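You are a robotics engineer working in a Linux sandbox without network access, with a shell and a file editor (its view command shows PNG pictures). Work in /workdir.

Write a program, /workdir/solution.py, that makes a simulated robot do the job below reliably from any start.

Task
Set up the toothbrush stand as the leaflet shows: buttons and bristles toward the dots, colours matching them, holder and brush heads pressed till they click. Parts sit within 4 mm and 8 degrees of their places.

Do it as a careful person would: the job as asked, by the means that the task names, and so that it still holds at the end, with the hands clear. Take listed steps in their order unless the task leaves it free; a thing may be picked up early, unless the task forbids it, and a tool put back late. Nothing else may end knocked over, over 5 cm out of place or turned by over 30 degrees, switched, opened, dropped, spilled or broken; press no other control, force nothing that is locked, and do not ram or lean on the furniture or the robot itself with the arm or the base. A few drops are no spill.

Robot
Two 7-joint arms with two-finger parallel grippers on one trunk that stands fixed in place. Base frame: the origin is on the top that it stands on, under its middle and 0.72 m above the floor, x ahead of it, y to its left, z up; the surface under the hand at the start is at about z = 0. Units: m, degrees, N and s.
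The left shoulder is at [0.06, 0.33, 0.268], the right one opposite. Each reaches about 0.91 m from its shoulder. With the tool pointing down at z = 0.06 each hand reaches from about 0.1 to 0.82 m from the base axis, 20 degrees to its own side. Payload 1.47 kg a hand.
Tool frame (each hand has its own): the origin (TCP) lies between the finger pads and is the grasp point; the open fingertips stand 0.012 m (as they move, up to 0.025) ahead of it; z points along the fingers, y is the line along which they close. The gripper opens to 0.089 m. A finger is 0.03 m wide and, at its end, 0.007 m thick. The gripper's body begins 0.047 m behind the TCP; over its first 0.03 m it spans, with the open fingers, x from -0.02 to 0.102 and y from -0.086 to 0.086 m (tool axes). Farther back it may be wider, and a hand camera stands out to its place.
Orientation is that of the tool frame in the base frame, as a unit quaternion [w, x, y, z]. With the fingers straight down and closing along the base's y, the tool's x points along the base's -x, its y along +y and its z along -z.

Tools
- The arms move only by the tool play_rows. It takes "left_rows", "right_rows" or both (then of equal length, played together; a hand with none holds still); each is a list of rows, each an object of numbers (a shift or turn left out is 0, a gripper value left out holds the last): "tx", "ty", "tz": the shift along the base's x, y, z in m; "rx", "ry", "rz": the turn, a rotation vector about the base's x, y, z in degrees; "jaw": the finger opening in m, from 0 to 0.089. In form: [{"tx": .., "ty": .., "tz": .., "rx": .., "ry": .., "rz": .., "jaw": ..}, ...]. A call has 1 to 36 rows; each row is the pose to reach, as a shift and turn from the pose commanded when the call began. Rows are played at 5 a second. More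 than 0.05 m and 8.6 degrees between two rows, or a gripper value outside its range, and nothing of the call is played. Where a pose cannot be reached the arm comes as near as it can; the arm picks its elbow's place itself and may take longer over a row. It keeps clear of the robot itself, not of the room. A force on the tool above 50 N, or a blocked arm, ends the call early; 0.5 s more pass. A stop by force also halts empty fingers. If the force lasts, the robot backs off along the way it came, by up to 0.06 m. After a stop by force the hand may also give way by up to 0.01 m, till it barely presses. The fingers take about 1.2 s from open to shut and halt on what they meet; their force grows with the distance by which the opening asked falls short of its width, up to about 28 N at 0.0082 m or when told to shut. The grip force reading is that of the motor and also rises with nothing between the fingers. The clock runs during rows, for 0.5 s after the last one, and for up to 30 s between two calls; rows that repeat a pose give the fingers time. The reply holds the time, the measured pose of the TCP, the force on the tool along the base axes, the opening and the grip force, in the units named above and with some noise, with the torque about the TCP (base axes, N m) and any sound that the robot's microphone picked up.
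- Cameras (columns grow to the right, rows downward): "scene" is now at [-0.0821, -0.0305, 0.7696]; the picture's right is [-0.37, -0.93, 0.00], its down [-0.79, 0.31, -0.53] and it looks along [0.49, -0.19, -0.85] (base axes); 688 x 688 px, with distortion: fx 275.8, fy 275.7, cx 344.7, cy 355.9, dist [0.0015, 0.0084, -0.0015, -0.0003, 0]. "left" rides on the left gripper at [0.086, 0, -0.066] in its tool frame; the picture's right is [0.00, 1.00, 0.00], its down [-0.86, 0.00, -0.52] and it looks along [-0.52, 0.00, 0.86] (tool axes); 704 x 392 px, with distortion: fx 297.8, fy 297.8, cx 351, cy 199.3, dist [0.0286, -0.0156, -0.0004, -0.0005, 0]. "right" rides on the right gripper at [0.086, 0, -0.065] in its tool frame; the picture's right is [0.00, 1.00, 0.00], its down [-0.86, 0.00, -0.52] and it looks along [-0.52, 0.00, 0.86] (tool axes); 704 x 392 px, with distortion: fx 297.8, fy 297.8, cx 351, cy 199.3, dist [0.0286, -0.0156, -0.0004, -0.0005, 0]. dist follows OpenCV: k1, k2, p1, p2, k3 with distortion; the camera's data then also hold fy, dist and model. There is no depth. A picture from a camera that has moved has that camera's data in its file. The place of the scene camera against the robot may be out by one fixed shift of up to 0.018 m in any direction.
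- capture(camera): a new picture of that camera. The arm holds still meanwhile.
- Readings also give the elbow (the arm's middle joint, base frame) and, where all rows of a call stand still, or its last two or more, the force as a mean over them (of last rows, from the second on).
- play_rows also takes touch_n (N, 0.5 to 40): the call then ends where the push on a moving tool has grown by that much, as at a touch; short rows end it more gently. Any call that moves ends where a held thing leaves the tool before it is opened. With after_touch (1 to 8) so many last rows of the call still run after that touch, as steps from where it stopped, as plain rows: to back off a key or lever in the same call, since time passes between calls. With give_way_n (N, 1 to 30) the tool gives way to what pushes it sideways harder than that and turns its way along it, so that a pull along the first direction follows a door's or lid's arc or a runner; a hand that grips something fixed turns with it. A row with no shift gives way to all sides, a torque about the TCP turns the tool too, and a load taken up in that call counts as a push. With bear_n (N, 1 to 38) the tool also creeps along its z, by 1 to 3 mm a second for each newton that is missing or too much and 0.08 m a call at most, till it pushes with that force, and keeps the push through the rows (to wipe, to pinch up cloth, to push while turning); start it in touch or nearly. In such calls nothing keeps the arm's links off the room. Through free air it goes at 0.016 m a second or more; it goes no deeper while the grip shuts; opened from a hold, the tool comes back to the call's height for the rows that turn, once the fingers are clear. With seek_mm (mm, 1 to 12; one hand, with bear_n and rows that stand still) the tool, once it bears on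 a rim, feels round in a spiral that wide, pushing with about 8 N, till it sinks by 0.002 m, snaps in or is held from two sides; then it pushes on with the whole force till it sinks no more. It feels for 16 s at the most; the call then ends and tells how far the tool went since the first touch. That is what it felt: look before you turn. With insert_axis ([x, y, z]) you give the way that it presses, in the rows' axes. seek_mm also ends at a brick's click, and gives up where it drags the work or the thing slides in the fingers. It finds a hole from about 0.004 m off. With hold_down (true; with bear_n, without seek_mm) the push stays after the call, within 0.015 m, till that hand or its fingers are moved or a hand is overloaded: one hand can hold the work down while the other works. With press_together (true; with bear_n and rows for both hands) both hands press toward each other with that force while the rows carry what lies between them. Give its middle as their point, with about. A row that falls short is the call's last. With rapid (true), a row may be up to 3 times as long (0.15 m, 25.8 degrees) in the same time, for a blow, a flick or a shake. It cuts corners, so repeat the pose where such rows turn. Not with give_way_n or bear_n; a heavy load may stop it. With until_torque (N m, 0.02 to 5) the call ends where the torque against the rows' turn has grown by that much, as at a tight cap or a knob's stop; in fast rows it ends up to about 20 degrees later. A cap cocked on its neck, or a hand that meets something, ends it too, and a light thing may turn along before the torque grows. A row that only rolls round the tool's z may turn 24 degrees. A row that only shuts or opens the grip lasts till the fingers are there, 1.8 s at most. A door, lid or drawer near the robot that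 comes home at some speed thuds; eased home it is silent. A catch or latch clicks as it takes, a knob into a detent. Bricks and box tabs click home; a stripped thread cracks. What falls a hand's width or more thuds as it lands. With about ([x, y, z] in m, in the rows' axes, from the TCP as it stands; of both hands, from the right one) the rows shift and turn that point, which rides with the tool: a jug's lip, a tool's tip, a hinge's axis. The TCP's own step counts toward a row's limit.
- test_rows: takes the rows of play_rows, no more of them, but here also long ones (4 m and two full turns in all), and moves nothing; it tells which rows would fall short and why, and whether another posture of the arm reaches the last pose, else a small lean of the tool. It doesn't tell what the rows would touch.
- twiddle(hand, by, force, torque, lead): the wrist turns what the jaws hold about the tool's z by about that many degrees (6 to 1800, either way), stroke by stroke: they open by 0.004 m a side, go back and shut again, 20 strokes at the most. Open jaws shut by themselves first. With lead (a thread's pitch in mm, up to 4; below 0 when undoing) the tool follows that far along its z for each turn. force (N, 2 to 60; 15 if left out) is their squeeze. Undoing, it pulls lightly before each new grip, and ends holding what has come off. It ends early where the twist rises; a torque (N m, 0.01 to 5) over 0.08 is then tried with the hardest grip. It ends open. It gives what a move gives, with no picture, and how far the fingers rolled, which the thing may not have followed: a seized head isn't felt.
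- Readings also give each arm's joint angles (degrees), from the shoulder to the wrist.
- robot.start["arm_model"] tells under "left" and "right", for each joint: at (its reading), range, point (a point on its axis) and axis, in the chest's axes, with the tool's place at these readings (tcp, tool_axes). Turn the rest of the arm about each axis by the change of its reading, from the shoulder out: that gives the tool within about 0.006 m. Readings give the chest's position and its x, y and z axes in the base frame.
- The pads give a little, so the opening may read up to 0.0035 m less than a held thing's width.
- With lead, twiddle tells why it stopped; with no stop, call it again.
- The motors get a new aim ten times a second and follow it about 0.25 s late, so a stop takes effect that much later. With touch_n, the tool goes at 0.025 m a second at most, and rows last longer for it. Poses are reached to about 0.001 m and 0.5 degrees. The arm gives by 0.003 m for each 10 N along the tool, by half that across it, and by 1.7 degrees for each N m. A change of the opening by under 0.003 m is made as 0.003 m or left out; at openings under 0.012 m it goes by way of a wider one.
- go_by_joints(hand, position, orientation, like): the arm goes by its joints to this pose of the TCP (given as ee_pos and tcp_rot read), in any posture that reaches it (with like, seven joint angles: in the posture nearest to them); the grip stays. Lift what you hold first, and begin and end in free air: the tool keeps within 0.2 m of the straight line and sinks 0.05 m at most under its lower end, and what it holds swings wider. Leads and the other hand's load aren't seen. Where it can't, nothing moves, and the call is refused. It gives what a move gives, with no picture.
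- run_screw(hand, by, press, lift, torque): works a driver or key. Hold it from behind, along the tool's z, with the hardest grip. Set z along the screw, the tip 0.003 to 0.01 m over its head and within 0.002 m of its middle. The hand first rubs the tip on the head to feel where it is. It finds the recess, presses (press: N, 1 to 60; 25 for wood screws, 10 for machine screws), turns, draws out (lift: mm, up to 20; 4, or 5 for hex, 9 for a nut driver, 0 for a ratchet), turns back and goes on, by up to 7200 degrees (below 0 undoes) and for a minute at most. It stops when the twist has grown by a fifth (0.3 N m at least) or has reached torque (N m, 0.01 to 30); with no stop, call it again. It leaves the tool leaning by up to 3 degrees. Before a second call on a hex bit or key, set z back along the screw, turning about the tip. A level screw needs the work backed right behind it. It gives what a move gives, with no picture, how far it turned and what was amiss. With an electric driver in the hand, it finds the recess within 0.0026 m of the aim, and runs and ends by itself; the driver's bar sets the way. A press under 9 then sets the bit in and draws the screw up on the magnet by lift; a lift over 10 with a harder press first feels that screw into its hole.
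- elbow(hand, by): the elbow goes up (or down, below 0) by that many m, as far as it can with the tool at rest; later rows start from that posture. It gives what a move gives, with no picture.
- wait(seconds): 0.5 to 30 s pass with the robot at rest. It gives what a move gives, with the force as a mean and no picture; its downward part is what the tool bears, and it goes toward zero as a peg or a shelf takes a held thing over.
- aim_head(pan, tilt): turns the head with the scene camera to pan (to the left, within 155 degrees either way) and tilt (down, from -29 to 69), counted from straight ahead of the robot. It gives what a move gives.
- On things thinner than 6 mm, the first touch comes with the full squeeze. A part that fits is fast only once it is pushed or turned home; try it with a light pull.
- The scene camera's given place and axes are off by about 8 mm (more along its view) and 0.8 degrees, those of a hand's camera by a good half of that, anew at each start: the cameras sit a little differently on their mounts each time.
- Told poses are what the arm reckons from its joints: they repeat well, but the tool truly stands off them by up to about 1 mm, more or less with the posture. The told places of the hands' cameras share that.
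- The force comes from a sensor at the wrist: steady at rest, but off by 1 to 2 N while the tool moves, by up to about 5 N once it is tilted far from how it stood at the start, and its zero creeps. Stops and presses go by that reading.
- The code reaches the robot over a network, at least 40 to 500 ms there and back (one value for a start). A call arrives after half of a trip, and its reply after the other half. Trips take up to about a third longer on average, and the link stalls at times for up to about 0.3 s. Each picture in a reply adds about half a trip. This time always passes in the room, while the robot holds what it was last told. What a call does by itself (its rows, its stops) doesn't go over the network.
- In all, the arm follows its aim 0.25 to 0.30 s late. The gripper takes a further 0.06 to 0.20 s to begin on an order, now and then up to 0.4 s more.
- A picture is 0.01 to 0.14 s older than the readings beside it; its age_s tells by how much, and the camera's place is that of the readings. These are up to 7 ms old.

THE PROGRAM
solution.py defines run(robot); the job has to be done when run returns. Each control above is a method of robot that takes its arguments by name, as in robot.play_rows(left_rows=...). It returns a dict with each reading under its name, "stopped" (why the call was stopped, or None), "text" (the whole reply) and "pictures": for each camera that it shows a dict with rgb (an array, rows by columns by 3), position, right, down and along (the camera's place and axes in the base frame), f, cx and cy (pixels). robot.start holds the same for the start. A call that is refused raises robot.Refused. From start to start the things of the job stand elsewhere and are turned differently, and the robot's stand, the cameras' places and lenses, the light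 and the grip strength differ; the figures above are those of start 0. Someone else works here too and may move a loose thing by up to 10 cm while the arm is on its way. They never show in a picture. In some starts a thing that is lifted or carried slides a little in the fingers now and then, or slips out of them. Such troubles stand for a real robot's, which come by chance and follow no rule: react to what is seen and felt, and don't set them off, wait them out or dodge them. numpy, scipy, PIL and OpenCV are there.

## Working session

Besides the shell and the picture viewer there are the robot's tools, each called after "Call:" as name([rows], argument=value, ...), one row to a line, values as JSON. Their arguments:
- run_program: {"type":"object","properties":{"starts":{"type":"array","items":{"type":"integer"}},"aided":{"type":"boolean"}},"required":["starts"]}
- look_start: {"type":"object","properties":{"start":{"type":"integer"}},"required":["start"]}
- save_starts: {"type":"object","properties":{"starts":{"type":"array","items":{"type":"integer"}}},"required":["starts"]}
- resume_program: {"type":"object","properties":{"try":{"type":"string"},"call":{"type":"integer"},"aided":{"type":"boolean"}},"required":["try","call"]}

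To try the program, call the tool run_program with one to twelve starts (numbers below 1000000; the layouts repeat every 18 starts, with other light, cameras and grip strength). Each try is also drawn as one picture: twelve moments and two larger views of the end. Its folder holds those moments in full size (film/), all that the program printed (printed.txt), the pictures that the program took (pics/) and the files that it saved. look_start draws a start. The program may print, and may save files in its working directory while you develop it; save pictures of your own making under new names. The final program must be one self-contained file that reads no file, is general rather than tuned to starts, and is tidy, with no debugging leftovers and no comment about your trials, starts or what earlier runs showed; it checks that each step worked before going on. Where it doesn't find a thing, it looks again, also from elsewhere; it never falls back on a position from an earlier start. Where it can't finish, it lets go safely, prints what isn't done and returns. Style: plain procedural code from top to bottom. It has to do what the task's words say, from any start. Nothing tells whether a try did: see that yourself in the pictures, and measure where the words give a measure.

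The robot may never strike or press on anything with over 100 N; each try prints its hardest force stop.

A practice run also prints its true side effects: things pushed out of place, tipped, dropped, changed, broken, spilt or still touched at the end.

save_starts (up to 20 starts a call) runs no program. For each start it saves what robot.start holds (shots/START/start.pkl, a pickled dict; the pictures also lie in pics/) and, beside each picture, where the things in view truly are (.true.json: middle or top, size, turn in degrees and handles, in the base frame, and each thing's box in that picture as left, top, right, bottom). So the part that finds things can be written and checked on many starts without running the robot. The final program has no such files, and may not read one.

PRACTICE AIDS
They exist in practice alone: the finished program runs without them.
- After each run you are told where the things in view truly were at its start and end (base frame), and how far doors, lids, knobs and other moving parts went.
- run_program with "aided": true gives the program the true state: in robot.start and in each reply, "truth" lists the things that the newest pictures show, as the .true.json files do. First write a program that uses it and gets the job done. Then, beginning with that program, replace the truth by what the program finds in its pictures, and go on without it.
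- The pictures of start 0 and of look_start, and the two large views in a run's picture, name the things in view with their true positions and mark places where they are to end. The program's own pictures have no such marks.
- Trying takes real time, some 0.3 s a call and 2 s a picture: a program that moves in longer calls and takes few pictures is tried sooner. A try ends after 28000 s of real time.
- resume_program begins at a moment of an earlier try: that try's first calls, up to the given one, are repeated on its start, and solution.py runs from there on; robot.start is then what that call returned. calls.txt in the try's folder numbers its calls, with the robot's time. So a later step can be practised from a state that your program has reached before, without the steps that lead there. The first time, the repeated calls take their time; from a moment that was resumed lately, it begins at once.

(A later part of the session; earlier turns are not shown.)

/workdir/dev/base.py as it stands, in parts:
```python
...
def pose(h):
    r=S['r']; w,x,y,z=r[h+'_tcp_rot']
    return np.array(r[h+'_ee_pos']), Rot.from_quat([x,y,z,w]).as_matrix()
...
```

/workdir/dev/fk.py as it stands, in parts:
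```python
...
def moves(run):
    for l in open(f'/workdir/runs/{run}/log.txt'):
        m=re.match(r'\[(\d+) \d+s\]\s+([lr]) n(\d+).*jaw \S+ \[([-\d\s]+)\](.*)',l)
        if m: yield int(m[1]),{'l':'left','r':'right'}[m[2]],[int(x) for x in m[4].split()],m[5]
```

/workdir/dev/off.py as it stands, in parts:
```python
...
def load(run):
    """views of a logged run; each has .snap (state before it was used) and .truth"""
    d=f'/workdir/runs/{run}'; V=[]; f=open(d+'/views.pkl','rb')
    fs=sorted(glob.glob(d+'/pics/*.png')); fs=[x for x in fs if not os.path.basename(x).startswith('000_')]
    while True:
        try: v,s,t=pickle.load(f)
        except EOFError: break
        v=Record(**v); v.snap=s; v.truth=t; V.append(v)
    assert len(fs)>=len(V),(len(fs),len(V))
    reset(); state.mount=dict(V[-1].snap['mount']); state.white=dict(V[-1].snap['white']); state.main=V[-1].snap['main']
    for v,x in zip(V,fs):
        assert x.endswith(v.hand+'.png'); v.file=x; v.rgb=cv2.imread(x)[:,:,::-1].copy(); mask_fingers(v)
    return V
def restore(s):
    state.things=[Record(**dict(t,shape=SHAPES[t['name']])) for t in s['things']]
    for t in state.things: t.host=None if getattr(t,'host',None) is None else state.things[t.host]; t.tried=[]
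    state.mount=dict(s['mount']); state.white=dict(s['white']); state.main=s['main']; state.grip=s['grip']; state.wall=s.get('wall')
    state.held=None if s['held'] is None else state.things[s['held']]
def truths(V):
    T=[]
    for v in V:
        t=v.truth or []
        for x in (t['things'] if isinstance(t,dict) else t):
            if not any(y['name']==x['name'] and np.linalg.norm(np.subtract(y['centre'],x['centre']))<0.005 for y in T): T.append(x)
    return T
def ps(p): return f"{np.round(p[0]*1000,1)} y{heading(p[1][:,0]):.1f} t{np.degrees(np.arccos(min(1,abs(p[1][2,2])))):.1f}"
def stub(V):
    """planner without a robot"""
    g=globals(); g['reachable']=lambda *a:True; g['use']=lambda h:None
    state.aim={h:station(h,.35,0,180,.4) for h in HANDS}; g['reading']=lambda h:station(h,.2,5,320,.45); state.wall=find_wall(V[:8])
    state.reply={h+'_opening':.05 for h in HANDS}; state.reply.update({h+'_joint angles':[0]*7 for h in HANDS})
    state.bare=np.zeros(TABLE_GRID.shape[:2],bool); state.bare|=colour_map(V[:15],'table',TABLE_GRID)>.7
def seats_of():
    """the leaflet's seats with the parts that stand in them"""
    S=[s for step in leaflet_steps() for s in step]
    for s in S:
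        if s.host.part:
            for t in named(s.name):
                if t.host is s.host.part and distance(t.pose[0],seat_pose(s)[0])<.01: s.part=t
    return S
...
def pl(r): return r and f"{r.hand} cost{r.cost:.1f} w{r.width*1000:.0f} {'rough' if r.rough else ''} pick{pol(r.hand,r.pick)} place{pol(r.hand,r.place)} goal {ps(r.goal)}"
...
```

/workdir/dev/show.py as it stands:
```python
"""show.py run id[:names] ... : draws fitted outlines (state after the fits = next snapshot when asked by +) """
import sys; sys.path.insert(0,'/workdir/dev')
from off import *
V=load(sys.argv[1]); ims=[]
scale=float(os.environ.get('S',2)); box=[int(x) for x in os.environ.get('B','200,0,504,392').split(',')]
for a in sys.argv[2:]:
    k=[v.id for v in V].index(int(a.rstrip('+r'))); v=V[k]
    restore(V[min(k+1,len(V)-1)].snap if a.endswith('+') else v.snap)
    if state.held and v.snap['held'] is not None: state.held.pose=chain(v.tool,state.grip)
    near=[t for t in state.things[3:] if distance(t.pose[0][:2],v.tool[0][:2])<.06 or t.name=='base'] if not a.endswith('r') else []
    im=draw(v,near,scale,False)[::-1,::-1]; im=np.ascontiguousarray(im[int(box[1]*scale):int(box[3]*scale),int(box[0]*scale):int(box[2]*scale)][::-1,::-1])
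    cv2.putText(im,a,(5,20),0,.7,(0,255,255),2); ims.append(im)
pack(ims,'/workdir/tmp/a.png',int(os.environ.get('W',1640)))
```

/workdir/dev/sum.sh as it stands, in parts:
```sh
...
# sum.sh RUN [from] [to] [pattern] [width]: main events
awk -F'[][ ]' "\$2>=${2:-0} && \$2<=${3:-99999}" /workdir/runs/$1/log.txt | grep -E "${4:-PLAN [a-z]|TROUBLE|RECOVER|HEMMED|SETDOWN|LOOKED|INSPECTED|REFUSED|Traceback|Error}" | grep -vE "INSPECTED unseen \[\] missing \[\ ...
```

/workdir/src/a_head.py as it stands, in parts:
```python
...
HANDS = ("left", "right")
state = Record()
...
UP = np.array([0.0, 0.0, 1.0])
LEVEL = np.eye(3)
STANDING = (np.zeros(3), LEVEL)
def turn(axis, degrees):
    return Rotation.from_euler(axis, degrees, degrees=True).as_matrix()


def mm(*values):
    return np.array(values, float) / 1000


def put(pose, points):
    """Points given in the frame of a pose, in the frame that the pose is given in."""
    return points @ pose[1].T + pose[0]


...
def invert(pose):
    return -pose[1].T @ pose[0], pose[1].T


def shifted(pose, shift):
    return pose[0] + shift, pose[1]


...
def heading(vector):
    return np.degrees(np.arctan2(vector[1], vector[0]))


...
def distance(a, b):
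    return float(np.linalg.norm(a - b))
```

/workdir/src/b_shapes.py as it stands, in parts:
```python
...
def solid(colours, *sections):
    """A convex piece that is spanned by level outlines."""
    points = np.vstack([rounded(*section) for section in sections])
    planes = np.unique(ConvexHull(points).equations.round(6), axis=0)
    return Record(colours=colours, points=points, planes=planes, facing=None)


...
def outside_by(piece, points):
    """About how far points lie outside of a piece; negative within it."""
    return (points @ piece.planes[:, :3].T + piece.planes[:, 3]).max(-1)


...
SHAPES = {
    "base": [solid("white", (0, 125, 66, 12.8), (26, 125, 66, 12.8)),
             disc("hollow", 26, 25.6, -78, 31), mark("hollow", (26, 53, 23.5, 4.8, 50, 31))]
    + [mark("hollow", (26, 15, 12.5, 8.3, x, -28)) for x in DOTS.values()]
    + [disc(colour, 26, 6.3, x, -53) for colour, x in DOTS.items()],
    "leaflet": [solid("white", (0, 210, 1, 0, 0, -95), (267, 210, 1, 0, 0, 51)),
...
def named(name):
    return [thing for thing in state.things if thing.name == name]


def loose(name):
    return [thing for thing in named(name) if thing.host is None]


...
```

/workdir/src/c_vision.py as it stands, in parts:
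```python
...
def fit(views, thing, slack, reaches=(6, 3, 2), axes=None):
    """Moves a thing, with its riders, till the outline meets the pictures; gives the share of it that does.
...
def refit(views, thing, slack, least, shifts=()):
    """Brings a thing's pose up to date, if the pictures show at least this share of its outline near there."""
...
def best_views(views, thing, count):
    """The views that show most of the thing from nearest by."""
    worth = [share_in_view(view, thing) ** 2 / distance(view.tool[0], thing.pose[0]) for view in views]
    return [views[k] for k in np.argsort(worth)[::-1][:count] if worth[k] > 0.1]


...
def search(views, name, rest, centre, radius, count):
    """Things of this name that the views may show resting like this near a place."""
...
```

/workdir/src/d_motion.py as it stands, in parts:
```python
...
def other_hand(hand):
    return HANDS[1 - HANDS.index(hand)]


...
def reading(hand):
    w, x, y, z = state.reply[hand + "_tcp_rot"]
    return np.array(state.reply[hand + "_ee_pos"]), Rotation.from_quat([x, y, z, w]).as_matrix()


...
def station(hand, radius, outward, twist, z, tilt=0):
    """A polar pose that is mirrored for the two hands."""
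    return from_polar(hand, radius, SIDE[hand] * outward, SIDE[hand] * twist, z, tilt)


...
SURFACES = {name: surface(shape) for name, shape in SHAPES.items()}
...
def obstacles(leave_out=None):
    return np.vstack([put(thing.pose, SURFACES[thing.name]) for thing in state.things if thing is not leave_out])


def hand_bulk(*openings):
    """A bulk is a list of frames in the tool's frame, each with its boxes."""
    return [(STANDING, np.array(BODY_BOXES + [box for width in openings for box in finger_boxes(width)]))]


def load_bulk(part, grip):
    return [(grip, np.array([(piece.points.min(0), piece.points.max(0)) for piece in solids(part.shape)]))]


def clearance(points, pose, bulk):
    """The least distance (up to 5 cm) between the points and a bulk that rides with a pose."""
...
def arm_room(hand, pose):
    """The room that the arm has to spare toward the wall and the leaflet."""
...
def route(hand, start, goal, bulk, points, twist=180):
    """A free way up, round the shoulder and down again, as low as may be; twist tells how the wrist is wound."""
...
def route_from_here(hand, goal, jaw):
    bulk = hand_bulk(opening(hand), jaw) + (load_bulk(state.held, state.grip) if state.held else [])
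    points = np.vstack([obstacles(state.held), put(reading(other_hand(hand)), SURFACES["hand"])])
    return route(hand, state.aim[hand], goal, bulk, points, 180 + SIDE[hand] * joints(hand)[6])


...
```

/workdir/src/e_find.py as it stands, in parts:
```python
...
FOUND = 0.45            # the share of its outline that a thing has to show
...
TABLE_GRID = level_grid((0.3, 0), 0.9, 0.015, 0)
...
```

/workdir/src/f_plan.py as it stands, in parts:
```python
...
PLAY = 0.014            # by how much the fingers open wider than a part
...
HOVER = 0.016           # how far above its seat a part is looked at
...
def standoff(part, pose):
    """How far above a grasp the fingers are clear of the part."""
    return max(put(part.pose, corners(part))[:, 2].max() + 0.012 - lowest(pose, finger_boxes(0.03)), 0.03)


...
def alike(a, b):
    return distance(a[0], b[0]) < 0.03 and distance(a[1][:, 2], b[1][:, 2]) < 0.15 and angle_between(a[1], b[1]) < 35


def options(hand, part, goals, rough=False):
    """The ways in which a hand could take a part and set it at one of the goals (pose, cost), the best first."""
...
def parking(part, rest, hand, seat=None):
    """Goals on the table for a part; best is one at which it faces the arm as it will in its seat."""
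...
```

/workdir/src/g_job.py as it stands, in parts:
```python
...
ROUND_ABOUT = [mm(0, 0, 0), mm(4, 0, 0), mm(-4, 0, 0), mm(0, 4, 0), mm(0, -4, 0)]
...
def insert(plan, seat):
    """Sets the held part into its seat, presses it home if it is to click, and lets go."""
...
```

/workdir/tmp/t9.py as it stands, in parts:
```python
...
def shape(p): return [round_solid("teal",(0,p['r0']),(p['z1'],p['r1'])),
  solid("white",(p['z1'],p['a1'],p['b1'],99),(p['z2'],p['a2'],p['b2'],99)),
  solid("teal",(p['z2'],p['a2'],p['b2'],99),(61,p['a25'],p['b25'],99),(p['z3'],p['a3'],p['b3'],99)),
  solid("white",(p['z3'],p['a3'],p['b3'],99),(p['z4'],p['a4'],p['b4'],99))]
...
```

View /workdir/tmp/a.png

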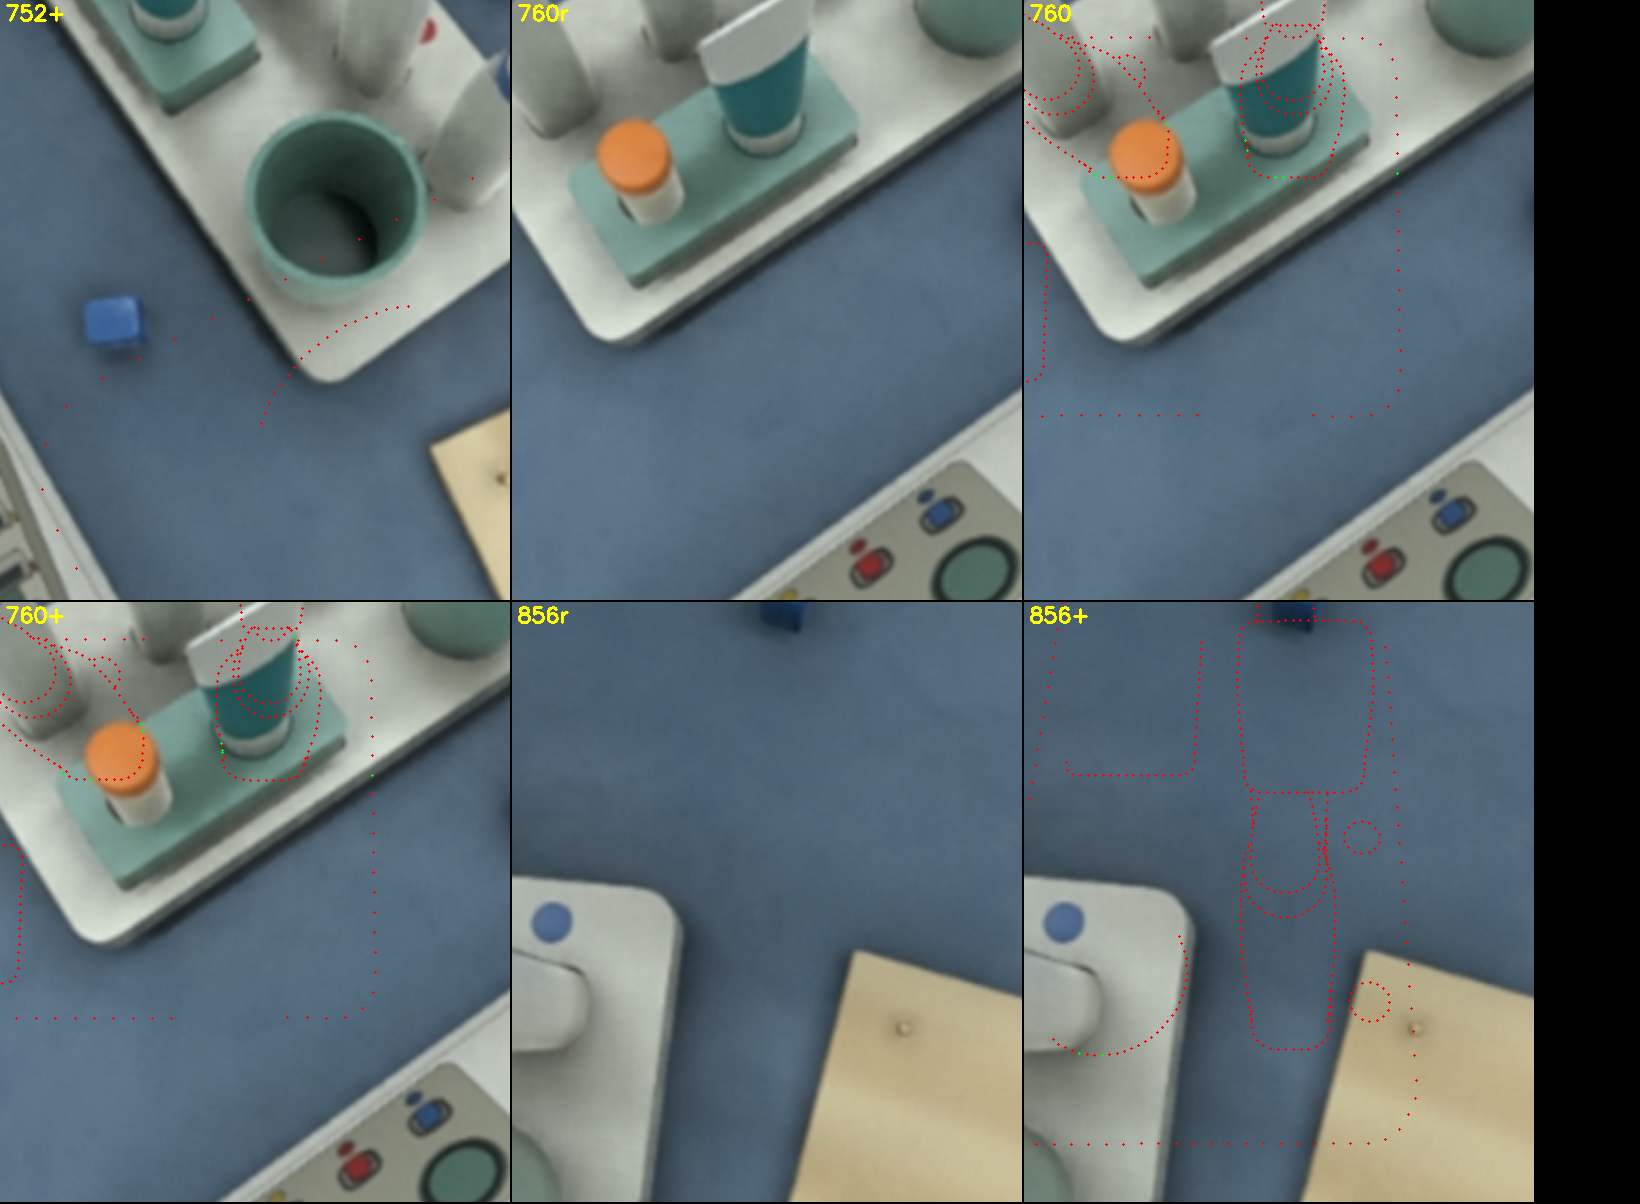

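```bash
cd /workdir && ls runs/017_start10/pics/*.png | xargs -n1 basename | tr '\n' ' ' | cut -c1-1200; echo; ls runs/017_start10/pics/*.png | wc -l; grep -c " look " runs/017_start10/log.txt; python - <<'E'
import json,glob
f=sorted(glob.glob('/workdir/runs/017_start10/pics/*.json'))
print(f[10],open(f[10]).read()[:500])
E
grep -E "elbow" runs/017_start10/calls.txt | head
```

```text
000_left.png 000_right.png 000_scene.png 012_left.png 018_left.png 024_left.png 030_left.png 036_left.png 045_left.png 051_left.png 057_left.png 072_right.png 078_right.png 082_right.png 099_left.png 1003_left.png 1009_left.png 1014_left.png 105_left.png 111_left.png 117_left.png 126_left.png 132_left.png 137_left.png 149_left.png 154_left.png 162_left.png 169_left.png 175_left.png 183_left.png 192_left.png 196_left.png 201_left.png 206_left.png 215_left.png 224_left.png 229_left.png 233_left.png 240_left.png 249_left.png 254_left.png 258_left.png 266_left.png 275_left.png 279_left.png 284_left.png 294_left.png 299_left.png 308_left.png 314_left.png 324_left.png 329_left.png 337_left.png 343_left.png 347_left.png 353_left.png 358_left.png 364_left.png 372_left.png 377_left.png 382_left.png 389_left.png 394_left.png 401_left.png 414_left.png 419_left.png 424_left.png 430_left.png 439_left.png 444_left.png 453_left.png 459_left.png 468_left.png 474_left.png 479_left.png 485_left.png 494_left.png 499_left.png 507_left.png 518_left.png 527_left.png 532_left.png 539_left.png 546_left.png 552_left.png 556_left.png 561_left.png 569_left.png 574_left.png 580_left.png 586_left.png 593_left.

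155
152
/workdir/runs/017_start10/pics/057_left.json {"position": [0.5218, 0.5684, 0.4202], "right": [0.1746, -0.9846, -0.0027], "down": [-0.9177, -0.1637, 0.362], "along": [-0.357, -0.0607, -0.9322], "f": 297.8, "cx": 351.0, "cy": 199.3, "fy": 297.8, "dist": [0.0286, -0.0156, -0.0004, -0.0005, 0], "model": "radial", "age_s": 0.029}
```

```bash
cd /workdir && sed -i "s|fs=sorted(glob.glob(d+'/pics/\*.png')); |fs=sorted(glob.glob(d+'/pics/*.png'),key=lambda x:int(os.path.basename(x).split('_')[0])); |" dev/off.py && S=2.5 B=270,100,440,290 python dev/show.py 017_start10 752+ 760r 760 760+ 856r 856+
```

```text
(no output)
```

View /workdir/tmp/a.png

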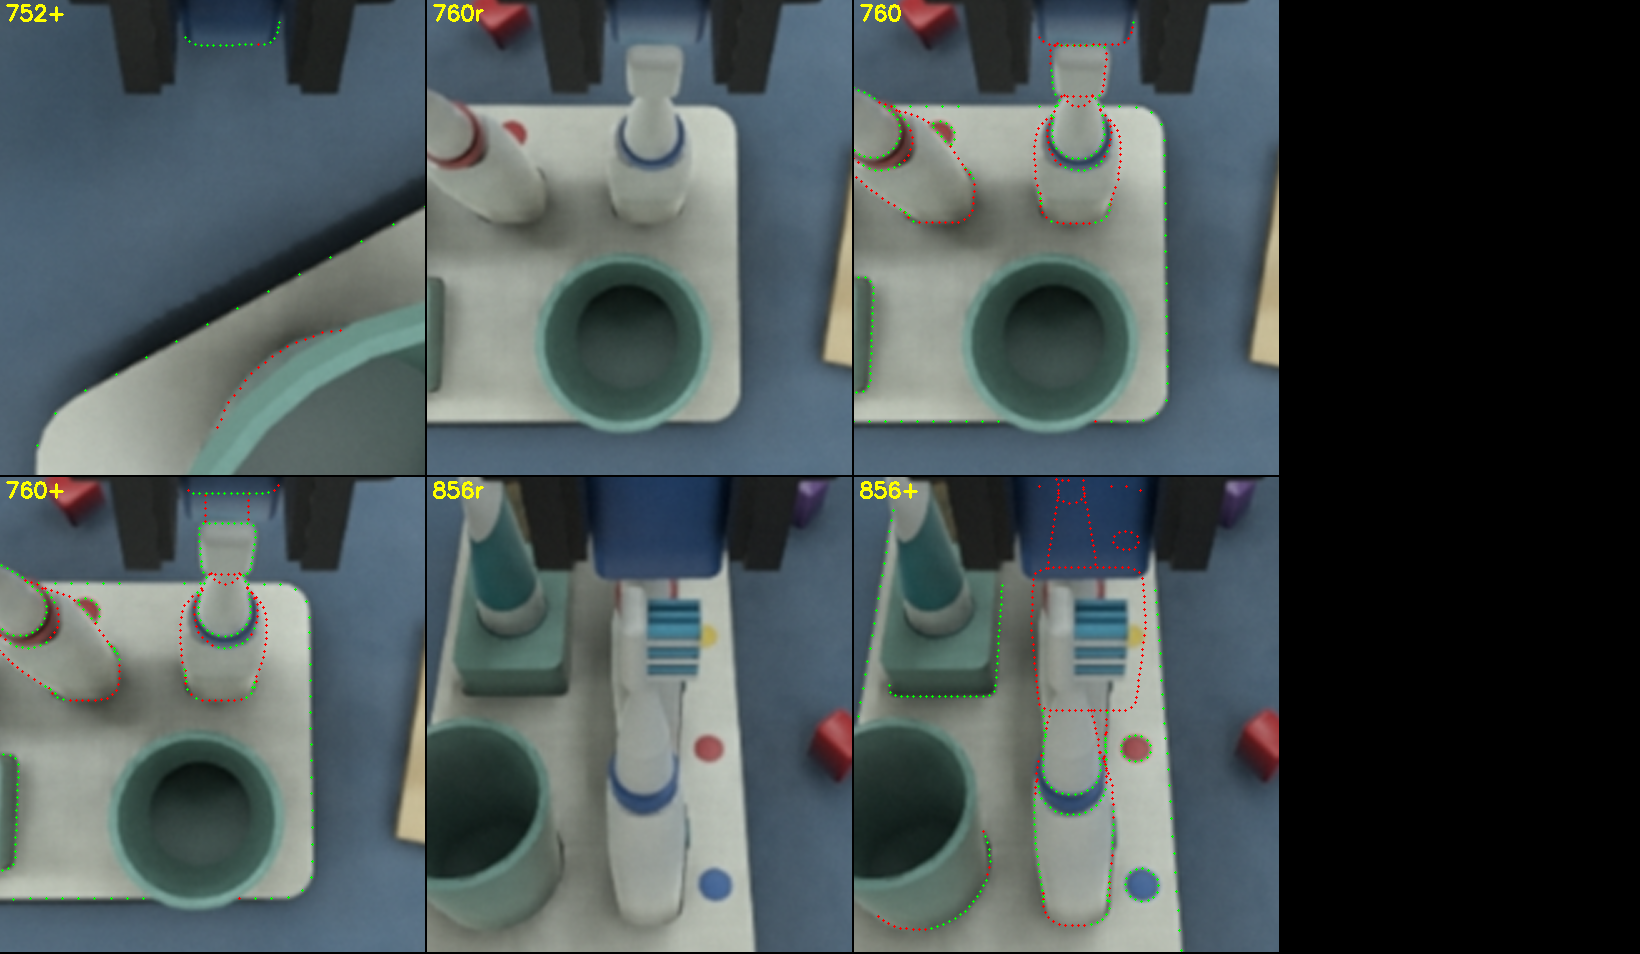

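```bash
cd /workdir && cat > tmp/t22.py <<'E'
import sys; sys.path.insert(0,'dev')
from off import *
import re
H=SHAPES['handle'][0].points; H=H[abs(H[:,2]-.0035)<1e-4]
W=solid('',(0,15,12.5,8.3),(26,15,12.5,8.3))
print([(a,round(outside_by(W,H@turn('z',a).T).max()*1000,2)) for a in range(0,14,2)])
for run in sys.argv[1:]:
    V=load(run); T0=truths(V[:15]); T1=truths(V[-3:])
    log=open(f'runs/{run}/log.txt').read()
    by=[t['yaw'] for t in T1 if 'base' in t['name']][0]
    out=[]
    for m in re.finditer(r"\[(\d+) \d+s\] PLAN handle \d+ \w+ w(\d+) .*\n.*TAKE handle \[\s*(\S+)\s+(\S+)\s+\S+\s*\] y(\S+) t0.0((?:.*\n){1,60}?).*SET handle \[\s*(\S+)",log):
        if 'TROUBLE' in m[6] or 'SETDOWN' in m[6]: continue
        k=int(m[1]); v=[v for v in V if v.id>k]; p=np.array([float(m[3]),float(m[4])])/1000
        t=min([t for t in truths(v[:1]) if 'handle' in t['name']],key=lambda t:distance(np.array(t['centre'][:2]),p))
        restore(v[-1].snap); q=put(named('base')[0].pose,mm(float(m[7]),-28,0))[:2]
        def yaw(vs):
            c=[t for t in truths(vs) if 'handle' in t['name'] and distance(np.array(t['centre'][:2]),q)<.01]
            return round((c[0]['yaw']-by+180)%360-180,1) if c else None
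        out.append(f"w{m[2]} est{(float(m[5])-t['yaw']+180)%360-180:+.1f} set{yaw(v[3:5])} end{yaw(V[-3:])}")
    print(run,' | '.join(out))
E
python tmp/t22.py 017_start{0,3,5,7,8,10} 015_start{2,4,6}
```

```text
[(0, np.float64(-0.4)), (2, np.float64(-0.41)), (4, np.float64(-0.29)), (6, np.float64(-0.12)), (8, np.float64(0.03)), (10, np.float64(0.17)), (12, np.float64(0.3))]
017_start0 w29 est+0.1 set0.0 end0.0 | w24 est-0.5 set0.0 end0.0 | w24 est-0.2 set0.0 end1.0 | w24 est+1.2 set-1.0 end0.0
017_start3 w29 est+0.1 set1.0 end1.0 | w24 est-0.5 set1.0 end1.0 | w24 est+0.0 set1.0 end1.0 | w29 est+0.1 set1.0 end1.0
017_start5 w29 est-0.3 set0.0 end0.0 | w24 est-0.3 set1.0 end1.0 | w24 est+0.3 set0.0 end0.0 | w24 est-0.1 set1.0 end1.0
017_start7 w29 est-1.9 set1.0 end1.0 | w24 est-0.5 set3.0 end3.0 | w24 est+4.5 set-5.0 end-5.0
017_start8 w29 est+0.5 set0.0 end0.0 | w24 est+0.1 set0.0 end0.0 | w24 est+0.5 set-5.0 end-5.0 | w24 est+0.6 set-3.0 end-4.0
017_start10 w29 est-0.9 set0.0 end1.0 | w24 est-0.2 set0.0 end0.0 | w24 est+0.5 set-1.0 end-1.0 | w24 est-0.8 set0.0 end0.0
015_start2 w29 est-0.9 set1.0 end0.0 | w24 est+0.4 set0.0 end0.0 | w29 est+0.8 set0.0 end0.0 | w24 est-0.5 set1.0 end1.0
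015_start4 w29 est+2.8 set-4.0 end-4.0 | w24 est+0.1 set-1.0 end-1.0 | w24 est-0.2 set0.0 end0.0 | w24 est-0.2 set0.0 end0.0
015_start6 w29 est+0.3 set0.0 end0.0 | w24 est+1.8 set-2.0 end-2.0 | w24 est-0.2 set0.0 end0.0 | w24 est-0.4 set0.0 end-3.0
```

```bash
cd /workdir && grep -nE "PLAN handle|SET handle" runs/017_start8/log.txt | cut -c1-150; awk '/PLAN handle/{n++} n>=5' runs/017_start8/log.txt | awk '/SET handle/{m++} {print} m==2{exit}' | grep -vE "look |JOINTS|fit base" | sed "s/{'stopped in row[^}]*}//; s/stopped in row \([0-9]*\) (\w* hand)/stop\1/; s/  */ /g; s/\[ /[/g; s/{'touch_n': /t{/" | cut -c1-150 | head -50
```

```text
134:[98 142s] PLAN handle 980 right w24 cost0.8 pick[ 51 -10  11 141   0] place[ 55 -45  11 180   0]
424:[319 542s] PLAN handle 53 right w29 cost0.3 pick[ 56  -2  11 196   0] place[ 36  15  11 108   0]
455:[341 586s] SET handle [-87.1 -27.9   7.7] y-0.0 t0.0
456:[343 586s] PLAN handle 29 right w24 cost0.5 pick[ 52   4  11 290   0] place[ 30  11  11 202   0]
493:[370 638s] SET handle [-28.9 -27.8   8. ] y0.0 t0.1
494:[372 638s] PLAN handle 8 right w24 cost3.0 pick[ 60 -19  11 174   0] place[25  6 11 27  0]
525:[393 684s] SET handle [ 29.3 -27.9   7.2] y-0.0 t0.3
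526:[395 684s] PLAN handle 6 right w24 cost1.6 pick[ 55 -45  11 180   0] place[20 -1 12 34  0]
562:[421 734s] SET handle [ 87.1 -27.9   7.4] y-0.0 t0.2
[395 684s] PLAN handle 6 right w24 cost1.6 pick[55 -45 11 180 0] place[20 -1 12 34 0]
[395 684s] TAKE handle [449.9 -719.8 0. ] y-45.4 t0.0
[397 689s] r n11 [246.6 -403. 184.7] F [-0.1, -0.2, -0.3] jaw 37.6/0.0 [-10 -60 -10 167 -9 73 79] 
[399 692s] r n7 [201.5 -471.5 184.9] F [-0.2, -0.3, -0.6] jaw 37.6/0.0 [-18 -64 -23 166 -21 77 21] 
[401 697s] r n12 [449.7 -720.1 176.7] F [-0.3, -0.6, -0.2] jaw 37.6/0.1 [-29 19 -18 102 7 60 -5] 
[402 697s] fit handle s0.93 d[0.3 0.3 -0. ] r[0. 0. -0.] at [449.9 -720.1 0. ] y-45.4 t0.0
[403 699s] r n3 [449.7 -720.1 176.8] F [-0.4, -0.7, -0.2] jaw 37.6/0.2 
[404 703s] r n16 t{5} [449.6 -720.5 107. ] F [-0.3, -0.3, -0.2] jaw 37.6/0.0 
[405 704s] r n2 [449.6 -720.5 107.1] F [-0.3, -0.4, -0.1] jaw 23.6/23.8 
[406 707s] r n8 [450. -720.1 137. ] F [-0.5, -0.4, -1.3] jaw 23.6/23.4 [-29 22 -18 105 8 54 -6] 
[407 707s] GRIP handle d[0.1 -0.3 -0.3] r[0.8 0.1 -0. ] s0.96
[407 707s] INSERT handle
[409 713s] r n18 [245.9 -404.7 266.7] F [-0.4, -0.6, -1.0] jaw 23.6/23.1 [-43 -61 14 153 12 87 63] 
[411 716s] r n7 [259.7 -337. 266.9] F [-0.2, -0.7, -1.0] jaw 23.6/23.1 [-37 -65 22 152 20 91 119] 
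[413 720s] r n6 [258.1 -335.6 169.2] F [-0.2, -0.2, -1.1] jaw 23.2/27.8 [-14 -60 12 169 11 71 135] 
[414 722s] r n6 t{4} [258.1 -335.3 149.1] F [-0.2, -0.6, -1.1] jaw 23.2/27.5 
[415 722s] GRIP handle d[-0. 0.1 2.9] r[-0.2 -0. 0. ] s0.77
[415 722s] goal [258.1 -335.5 138.6]
[416 724s] r n1 [258. -335.3 146.7] F [-0.3, -0.6, -1.1] jaw 23.2/26.9 
[417 726s] r n5 t{4} [257.8 -335.6 138.4] F [-0.2, -0.4, -1.0] jaw 23.2/27.3 
[417 726s] lined d[0.3 0. 0.2] r[-0.1 -0.1 0.1]
[418 730s] r n19 t{5} [258.6 -335.8 117.8] F [-0.5, -0.6, 0.2] jaw 23.2/27.4 stop17: touch; 
[418 730s] LOWER 5N left -0.8 side [0.5 -0.3] 
[419 732s] r n2 [258.6 -335.8 117.8] F [-0.3, -0.4, -0.1] jaw 37.2/0.0 
[420 734s] r n9 [257.6 -335.5 185.4] F [-0.2, -0.4, -0.3] jaw 37.2/0.0 [-14 -61 11 167 10 74 135] 
[421 734s] fit handle s0.73 d[0.1 -0.1 0.6] r[0.2 -0.1 -0. ] at [257.7 -335.3 8.3] y-146.9 t0.2
[421 734s] SET handle [87.1 -27.9 7.4] y-0.0 t0.2
[421 734s] INSPECT
[423 738s] r n11 [339.6 -333.8 287.5] F [-0.3, -0.6, -0.2] jaw 88.3/0.0 [-8 -40 5 141 3 79 102] 
[424 740s] r n6 [320.8 -395.1 288. ] F [-0.2, 0.0, -0.4] jaw 88.3/0.1 [-12 -40 8 142 -10 81 102] 
[427 744s] r n16 [367.9 -317.1 287.8] F [-0.4, -0.5, -0.3] jaw 88.3/0.1 [16 -34 -11 137 -6 77 25] 
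[429 748s] r n6 [429.6 -335.3 288. ] F [-0.3, 0.1, -0.5] jaw 88.3/0.1 [3 -32 -1 141 -6 58 21] 
[432 752s] r n16 [351.8 -288.8 288. ] F [-0.1, -0.3, -0.2] jaw 88.3/0.1 [26 -38 -14 139 -9 78 -57] 
[434 755s] r n6 [370.1 -227. 288. ] F [-0.5, -0.8, -0.4] jaw 88.3/0.0 [20 -37 -8 142 9 68 -64] 
[435 755s] fit holder s0.73 d[0.1 -0.1 0.1] r[0. -0. 0.] at [320.7 -365.2 12.7] y-146.9 t0.2
[435 755s] fit timer s1.00 d[-0. -0.1 0. ] r[-0. 0. -0.] at [297.6 -380.4 20.8] y33.0 t0.2
[435 755s] fit tube s0.67 d[0. 0. 0.] r[0. 0. 0.] at [339.3 -353.1 26.1] y33.1 t0.3
[435 755s] fit tumbler s0.86 d[-0.1 0.2 0.1] r[0. 0. 0.] at [429. -294.7 16.8] y18.2 t0.3
[435 755s] fit handle s0.74 d[0. 0. 0.] r[-0. -0. -0.] at [404.2 -240.3 8. ] y-146.9 t0.2
[435 755s] fit handle s0.62 d[0. 0.1 0.1] r[0. -0. 0.] at [355.6 -272.1 8.5] y-146.9 t0.3
[435 755s] fit handle s0.73 d[0.1 0.3 0. ] r[0. -0. 0.] at [306.3 -303.9 7.9] y-146.9 t0.3
[435 755s] fit handle s0.70 d[0. -0. 0.1] r[-0. -0. -0.] at [258.2 -335.5 8.3] y-146.9 t0.2
[435 755s] review: missing []
[435 755s] found; missing []
[435 755s] INSPECTED unseen [] missing []
[437 755s] PLAN blue ring 230 right w18 cost3.1 pick[12 44 3 179 24] place[35 15 15 183 24]
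[437 755s] TAKE blue ring [149.9 -241.8 -0. ] y-2.7 t0.0
[439 763s] r n10 [262.6 -136.9 287.7] F [-0.3, -0.3, -0.1] jaw 32.4/0.1 [16 -43 20 141 14 81 -14] 
[441 767s] r n9 [148.3 -243.3 60.1] F [-0.2, -0.5, 0.2] jaw 32.4/0.1 [38 -33 7 176 5 61 -2] 
[442 767s] fit blue ring s0.91 d[0.6 -0.4 -0.3] r[0. 0. 0.1] at [150.2 -241. 0. ] y-2.8 t0.0
```

```bash
cd /workdir && grep -H -B14 "left the tool" runs/01[3-7]*/log.txt | grep -E "TAKE|left the tool" | sed "s/{'stopped in row[^}]*}//; s/stopped in row \([0-9]*\) (\w* hand)/stop\1/; s/  */ /g; s/\[ /[/g; s/; the commanded.*one//; s/runs.//; s/.log.txt//" | cut -c1-170; echo; grep -H "GRIP" runs/01[4-7]*/log.txt | python -c "
import sys,re
for l in sys.stdin:
    m=re.search(r'runs/(\S+)/log.txt:\[(\d+).*GRIP (.*) d\[(.*?)\] r\[(.*?)\] s(\S+)',l)
    if m:
        d=[float(x) for x in m[4].split()]; r=[float(x) for x in m[5].split()]
        if max(map(abs,d))>1.5 or float(m[6])<.5: print(m[1],m[2],m[3],d,r,m[6])
" | awk '!(/017_start10/ && $2>760)'
```

```text
014_start14-[54 118s] TAKE holder [272. -428.1 0. ] y112.5 t0.0
014_start14:[61 130s] r n8 [271.6 -427.7 76.5] F [-0.2, -0.2, 0.0] jaw 36.7/0.0 stop8: the held thing left the tool 
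015_start2-[235 487s] TAKE handle [259.8 82.7 0. ] y-142.8 t0.0
015_start2:[245 508s] l n24 [330.1 162.8 286.5] F [-0.8, 0.5, -0.1] jaw 14.9/0.0 [100 -54 -46 134 -35 90 -27] stop11: the held thing left the tool {'heard': 'thud'}
015_start4-[585 1109s] TAKE purple cover [672.3 362.1 -0. ] y99.1 t0.0
015_start4:[595 1128s] l n23 [545. 299.2 266.9] F [0.6, 0.1, -0.8] jaw 7.7/0.0 [40 0 -36 110 1 67 24] stop11: the held thing left the tool {'heard': 'thud'}
015_start4-[608 1148s] TAKE purple cover [605.3 324.4 -0. ] y106.5 t0.0
015_start4:[618 1171s] l n21 [439.4 271.2 267.7] F [0.2, -0.1, -0.3] jaw 8.0/0.0 [32 -19 -20 129 -7 69 48] stop12: the held thing left the tool {'heard': 'thud'}
015_start7-[226 375s] TAKE handle [155.1 79.6 -0. ] y-121.1 t0.0
015_start7:[236 396s] l n20 [213.4 108.3 266.6] F [0.1, 0.5, -0.1] jaw 14.4/0.0 [61 -42 -4 146 -3 76 -66] stop7: the held thing left the tool {'heard': 'thud'}
017_start3-[460 915s] TAKE blue ring [503.5 -231.1 -0. ] y-3.6 t0.0
017_start3:[468 936s] r n8 [504. -230.7 56.2] F [-0.7, 0.7, 0.2] jaw 9.9/0.1 [8 14 5 132 -2 35 3] stop7: the held thing left the tool 
017_start7:[290 438s] l n12 [319.8 55.1 275.8] F [0.1, -0.1, 0.2] jaw 48.0/0.1 [54 -19 -6 128 -2 71 -14] stop9: the held thing left the tool {'heard': 'thud'}
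017_start7-[1270 2108s] TAKE handle [278.7 70.8 12.1] y-80.8 t90.0
017_start7:[1281 2131s] l n7 [181.2 56. 154.5] F [-0.4, -1.5, 0.8] jaw 15.2/0.1 [66 -29 2 157 -2 51 -102] stop4: the held thing left the tool 
017_start7-[2048 3376s] TAKE handle [279. 70.8 12.1] y-81.0 t90.0
017_start7:[2059 3399s] l n7 [179.7 55.6 162.5] F [0.8, -2.2, 0.6] jaw 14.8/0.0 [67 -30 1 156 -2 53 -102] stop5: the held thing left the tool 
017_start7-[2078 3427s] TAKE handle [270.4 84.4 12.1] y-73.2 t90.0
017_start7:[2087 3456s] l n8 [185.9 58.2 57.3] F [0.5, -1.7, 0.7] jaw 14.4/0.1 [57 -12 6 162 14 31 68] stop8: the held thing left the tool 

015_start0 135 tube [-0.7, -0.4, 1.7] [0.1, 0.2, -0.0] 0.77
015_start2 243 handle [-0.9, 0.2, 19.3] [-0.0, 0.1, 0.0] 0.88
015_start2 406 yellow ring [0.1, 0.1, 0.0] [0.0, -0.0, -0.0] 0.47
015_start2 448 head [0.1, 0.1, -0.1] [0.0, 0.0, -0.0] 0.48
015_start3 476 head [0.0, 0.0, 0.1] [-0.0, -0.0, -0.0] 0.49
015_start3 500 head [0.0, 0.1, 0.3] [0.0, -0.1, -0.0] 0.43
015_start3 504 head [-0.1, 0.0, 0.1] [-0.0, -0.1, -0.0] 0.48
015_start4 275 handle [-0.1, -0.8, -15.8] [-0.0, 0.0, -0.0] 0.82
015_start4 279 handle [-0.7, -0.6, 16.8] [0.6, 0.2, -0.1] 0.80
015_start4 303 blue ring [-0.0, -0.0, -0.0] [0.0, -0.0, -0.0] 0.49
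015_start4 385 head [-0.1, -0.1, 22.8] [0.0, -0.0, -0.0] 0.80
015_start4 464 head [0.1, -0.4, 0.1] [-0.0, -0.0, -0.0] 0.44
015_start6 245 blue ring [0.2, -0.1, 0.1] [-0.0, -0.0, -0.0] 0.47
015_start6 249 blue ring [0.1, -0.1, 0.1] [-0.0, -0.0, -0.0] 0.35
015_start7 120 handle [-0.4, -0.0, 22.9] [-0.1, 0.1, 0.0] 0.84
015_start7 304 blue ring [-0.0, 0.1, -0.0] [0.0, -0.0, 0.0] 0.47
017_start0 432 blue ring [-0.0, 0.1, -0.0] [0.0, 0.0, -0.0] 0.41
017_start10 659 head [-0.5, 0.2, 1.1] [0.0, -0.1, 0.0] 0.49
017_start10 685 head [0.1, 0.1, 0.2] [0.0, -0.0, 0.0] 0.42
017_start10 711 head [0.3, 0.1, 0.4] [0.0, -0.1, 0.0] 0.35
017_start10 760 blue cover [0.1, -0.1, -6.4] [-0.0, -0.0, 0.0] 0.38
017_start3 266 tube [0.1, -0.1, 4.8] [0.0, -0.4, 0.0] 0.77
017_start3 641 head [0.0, 0.0, 0.0] [-0.0, -0.0, -0.0] 0.46
017_start5 228 blue cover [0.7, -0.1, 2.3] [-0.0, 12.4, 0.0] 1.00
017_start7 119 tube [-0.9, 0.1, -1.6] [-0.0, 0.1, -0.0] 0.57
017_start7 866 handle [0.1, 0.8, -7.7] [0.0, -0.0, -0.0] 0.62
017_start7 911 handle [-0.2, 0.1, 1.0] [0.0, 0.1, -0.0] 0.40
017_start7 1755 handle [-1.2, 0.1, 4.7] [0.0, 3.0, 0.2] 0.86
017_start7 2121 handle [-0.2, 0.2, 6.6] [0.0, -4.6, 0.3] 0.90
017_start8 150 holder [0.5, -0.0, 9.8] [0.0, 0.5, 0.0] 0.98
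017_start8 381 handle [0.1, 0.7, 25.8] [-0.0, -0.0, 0.0] 0.73
017_start8 387 handle [0.3, 0.0, 3.9] [-0.0, 0.1, 0.0] 0.72
017_start8 415 handle [-0.0, 0.1, 2.9] [-0.2, -0.0, 0.0] 0.77
017_start8 585 head [-0.5, 0.2, 3.5] [0.0, -0.1, -0.0] 0.59
017_start8 607 head [-0.2, 0.4, -0.3] [0.1, 0.0, -0.0] 0.43
017_start8 635 head [0.2, 0.2, -0.0] [0.0, 0.0, -0.0] 0.45
017_start8 662 head [0.0, 0.3, -0.2] [0.0, 0.1, -0.0] 0.43
017_start8 668 head [0.2, 0.2, -0.0] [0.0, 0.0, -0.0] 0.44
```

```bash
cd /workdir && cat >> dev/off.py <<'E'
def at_call(V,k):
    """state just after the looks before call k"""
    i=[v.id>k for v in V].index(True); restore(V[i].snap); w=state.wall
    stub(V); state.wall=w or state.wall
    state.bare=np.unpackbits(V[i].snap['bare'])[:TABLE_GRID[...,0].size].reshape(TABLE_GRID.shape[:2])>0
    state.aim[state.main]=V[i-1].tool if V[i-1].hand==state.main else state.aim[state.main]
    globals()['reading']=lambda h:station(h,.2,5,320,.45) if h!=state.main else station(h,.5,45,180,.42)
def who(hand,pose,bulk,skip=None):
    r=[(round(clearance(put(t.pose,SURFACES[t.name]),pose,bulk)*1000),t.name) for t in state.things if t is not skip]
    r+=[(round(clearance(put(reading(other_hand(hand)),SURFACES['hand']),pose,bulk)*1000),'hand'),(round(arm_room(hand,pose)*1000),'arm')]
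    return min(r)
E
cat > tmp/t23.py <<'E'
import sys; sys.path.insert(0,'dev')
from off import *
V=load('017_start7')
for k,name in ((343,'tumbler'),(379,'tumbler'),(957,'handle'),(1018,'handle'),(1056,'handle'),(1198,'handle')):
    at_call(V,k); S=seats_of(); seat=[s for s in S if s.name==name and not s.part][0]; parts=loose(name)
    print(k,[ps(p.pose) for p in parts],'leaflet',ps(named('leaflet')[0].pose))
    for hand in HANDS:
        goals=parking(parts[0],STANDING,hand,seat); plans=sorted([q for p in parts for q in options(hand,p,goals,True)],key=lambda q:q.cost); seen=[]
        for q in plans:
            if any(alike(q.pick,s) for s in seen): continue
            seen.append(q.pick); above=shifted(q.pick,UP*standoff(q.part,q.pick)); state.aim['right']=station('right',.2,5,320,.45)
            a=route_from_here(hand,above,q.width+PLAY); bulk=hand_bulk(q.width)+load_bulk(q.part,invert(q.grasp))
            b=route(hand,above,shifted(q.place,UP*HOVER),bulk,obstacles(q.part)); c=route(hand,above,above,bulk,obstacles(q.part)); d=route(hand,shifted(q.place,UP*HOVER),shifted(q.place,UP*HOVER),bulk,obstacles(q.part))
            print('  ',pl(q),bool(a),bool(b),bool(c),bool(d),who(hand,above,bulk,q.part),who(hand,q.place,bulk,q.part))
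E
python tmp/t23.py
```

```text
343 ['[ 262.4 -146.9   24.5] y-170.3 t86.5'] leaflet [551.1  71.3   0. ] y-138.6 t0.0
   left cost4.9 w57  pick[ 51 -74   4 285 -50] place[ 48 -76   7 242  36] goal [ 165. -135.    0.] y-177.7 t0.0 False True True True (29, 'pedestal') (22, 'leaflet')
379 ['[ 291.5 -142.9   24.5] y-168.7 t86.5'] leaflet [551.1  71.3   0. ] y-138.6 t0.0
   left cost4.9 w57  pick[ 51 -71   4 284 -51] place[ 52 -74   7 219  36] goal [ 195. -165.    0.] y154.8 t0.0 False True True True (20, 'pedestal') (40, 'arm')
957 ['[164.7 162.7  12.1] y-104.3 t90.0', '[232.2 123.1  12.1] y-146.5 t90.0'] leaflet [551.1  71.3   0. ] y-138.6 t0.0
   right cost6.2 w29  pick[ 52  89   3  58 -54] place[34 68 10 63 36] goal [180.   0.   0.] y-161.4 t0.0 False True True True (18, 'handle') (50, 'base')
   right cost6.7 w29  pick[ 52  88   3  61 -42] place[ 35  67   9 103  48] goal [180.   0.   0.] y-131.4 t0.0 False True True True (18, 'handle') (18, 'leaflet')
1018 ['[ 246.2 -202.1   12.1] y-108.2 t90.0', '[232.2 123.1  12.1] y-146.5 t90.0'] leaflet [551.1  71.3   0. ] y-138.6 t0.0
   left cost5.1 w29  pick[ 51 -79   3 259 -42] place[ 49 -67   9 157  48] goal [ 255. -105.    0.] y172.1 t0.0 False False False True (12, 'post') (45, 'pedestal')
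   left cost6.4 w29  pick[ 51 -79   3 264 -54] place[ 49 -67  10 156  36] goal [ 255. -105.    0.] y172.1 t0.0 False False False True (7, 'post') (40, 'hand')
   right cost10.0 w29  pick[ 18  59   3  48 -54] place[ 31  58  10 108  36] goal [210. -60.   0.] y-131.0 t0.0 False False False True (7, 'post') (41, 'leaflet')
1056 ['[ 308.8 -210.1   12.1] y-103.0 t90.0', '[232.2 123.1  12.1] y-146.5 t90.0'] leaflet [551.1  71.3   0. ] y-138.6 t0.0
   left cost5.3 w29  pick[ 54 -73   3 262 -54] place[ 38 -70  10 158  36] goal [195. -15.   0.] y169.8 t0.0 False True True True (39, 'post') (27, 'pedestal')
   left cost5.9 w29  pick[ 54 -73   3 257 -42] place[ 39 -69   9 179  48] goal [195. -15.   0.] y-160.2 t0.0 False True True True (49, 'post') (50, 'base')
1198 ['[278.6  70.5  12.1] y-81.2 t90.0'] leaflet [551.1  71.3   0. ] y-138.6 t0.0
```

```bash
cd /workdir && cat > tmp/t24.py <<'E'
import sys,re; sys.path.insert(0,'dev')
from off import *
res={}
for run in sys.argv[1:]:
    V=load(run); log=open(f'runs/{run}/log.txt').read()
    for m in re.finditer(r"\[(\d+) \d+s\] TAKE (head|handle) \[\s*(\S+)\s+(\S+)\s+\S+\s*\] y(\S+) t0.0",log):
        k=int(m[1]); i=[v.id>k for v in V].index(True); v=V[i]; restore(v.snap); p=np.array([float(m[3]),float(m[4])])/1000
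        part=min(named(m[2]),key=lambda t:distance(t.pose[0][:2],p)); p0=part.pose
        T=[t for t in truths(V[:i+1]) if m[2] in t['name'] and distance(np.array(t['centre'][:2]),p)<.01]
        y=T[-1]['yaw'] if T else heading(p0[1][:,0]); out=[]
        for views in ([v],best_views(V[:15],part,3)):
            for d in (-14,14):
                part.pose=(p0[0],turn('z',y+d)); s=fit(views,part,(3,3,.2,0,0,15),(6,4,3,2,2),LEVEL); out.append((heading(part.pose[1][:,0])-y+180)%360-180)
        res.setdefault(m[2],[]).append(out)
for k,r in res.items():
    r=np.array(r); print(k,len(r),'median',np.median(abs(r),0).round(1),'p90',np.percentile(abs(r),90,0).round(1),'max',abs(r).max(0).round(1))
E
python tmp/t24.py 017_start{0,3,5,8,10} 015_start{2,4,6}
```

```text
handle 36 median [0.6 0.7 0.6 0.5] p90 [ 1.5  1.5 12.   7.5] max [12.5  2.3 15.  14. ]
head 33 median [0.5 0.5 1.1 1. ] p90 [1.5 1.6 2.7 7. ] max [10.2  2.3 14.  14. ]
```

```bash
cd /workdir && python - <<'E'
s=open('tmp/t24.py').read()
a=s.index("        for views in ([v]"); b=s.index("        res.setdefault")
s=s[:a]+'''        out.append((heading(p0[1][:,0])-y+180)%360-180)
        for sl in (3,10):
          for d in (0,-10,10):
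            part.pose=(p0[0],turn('z',d)@p0[1]); refit([v],part,(4,4,.2,0,0,sl),FOUND,ROUND_ABOUT); out.append((heading(part.pose[1][:,0])-y+180)%360-180)
'''+s[b:]
open('tmp/t25.py','w').write(s)
E
python tmp/t25.py 017_start{0,3,5,7,8,10} 015_start{2,4,6}
```

```text
handle 40 median [0.4 0.5 2.  2.9 0.6 0.6 0.8] p90 [1.3 1.4 4.1 6.3 1.4 1.5 2.1] max [ 4.5  2.2 10.5  9.7  2.1 10.5  9.5]
head 33 median [0.  0.3 2.6 3.  0.4 0.5 0.6] p90 [0.1 1.1 8.2 5.9 1.5 1.5 1.8] max [0.3 1.5 9.4 9.2 2.1 2.2 2.6]
```

```bash
cd /workdir && cat dev/moved.py | head -30; cat > tmp/t26.py <<'E'
import sys,re,pickle; sys.path.insert(0,'dev')
import numpy as np
for run in sys.argv[1:]:
    f=open(f'runs/{run}/views.pkl','rb'); R=[]
    while True:
        try: R.append(pickle.load(f))
        except EOFError: break
    log=open(f'runs/{run}/log.txt').read(); takes=[(int(a),n,np.array([float(x),float(y)])/1000) for a,n,x,y in re.findall(r"\[(\d+) \d+s\] TAKE ([a-z ]+) \[\s*(\S+)\s+(\S+)",log)]
    sets=[np.array([float(x),float(y)])/1000 for x,y in re.findall(r"SETDOWN [a-z ]+ \[\s*(\S+)\s+(\S+)",log)]
    known=[]; print(run)
    for v,s,t in R:
        for x in (t['things'] if isinstance(t,dict) else t or []):
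            c=np.array(x['centre']); 
            if any(n==x['name'] and np.linalg.norm(c-p)<.015 for n,p in known): continue
            known.append((x['name'],c))
            b=[p for n,p in known if 'base' in n]
            if v['id']>100 and np.linalg.norm(c[:2]-v['tool'][0][:2])>.03 and np.linalg.norm(c[:2]-b[0][:2])>.11 and not any(np.linalg.norm(c[:2]-q)<.03 for q in sets) and not any(np.linalg.norm(c[:2]-tt['pose'][0][:2])<.01 for tt in s['things']):
                last=[k for k in takes if k[0]<v['id']][-1]
                print('   call',v['id'],x['name'],c.round(3),'last take',last)
E
python tmp/t26.py 017_start{0,3,5,8,10} 015_start{0,2,3,4,5,6,7} 014_start{1,9,13,14} | cut -c1-150
```

```text
"""prints when things changed place in the truth, per run"""
import sys,pickle,numpy as np
for run in sys.argv[1:]:
    f=open(f'/workdir/runs/{run}/views.pkl','rb'); prev={}
    rows=[]
    while True:
        try: v,s,t=pickle.load(f)
        except EOFError: break
        rows.append((v,s,t))
    print(run); T0=rows[0][2]
    print(type(T0), (T0['things'] if isinstance(T0,dict) else T0)[0].keys(), T0.keys() if isinstance(T0,dict) else '')
017_start0
   call 247 tooth tumbler [ 0.587 -0.302  0.038] last take (242, 'tumbler', array([ 0.4992, -0.3418]))
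017_start3
017_start5
017_start8
017_start10
   call 322 tooth tumbler [0.175 0.429 0.038] last take (318, 'tumbler', array([0.2723, 0.4128]))
015_start0
015_start2
   call 251 toothbrush handle [0.308 0.133 0.07 ] last take (235, 'handle', array([0.2598, 0.0827]))
015_start3
015_start4
   call 600 bristle cover [0.607 0.324 0.013] last take (585, 'purple cover', array([0.6723, 0.3621]))
   call 623 bristle cover [0.503 0.282 0.013] last take (608, 'purple cover', array([0.6053, 0.3244]))
015_start5
015_start6
015_start7
014_start1
014_start9
   call 264 colour ring [0.23  0.442 0.004] last take (261, 'yellow ring', array([0.2719, 0.5068]))
014_start13
   call 240 colour ring [ 0.176 -0.21   0.004] last take (237, 'blue ring', array([ 0.2139, -0.2572]))
014_start14
   call 140 tooth tumbler [ 0.609 -0.355  0.038] last take (137, 'tumbler', array([ 0.5416, -0.3483]))
```

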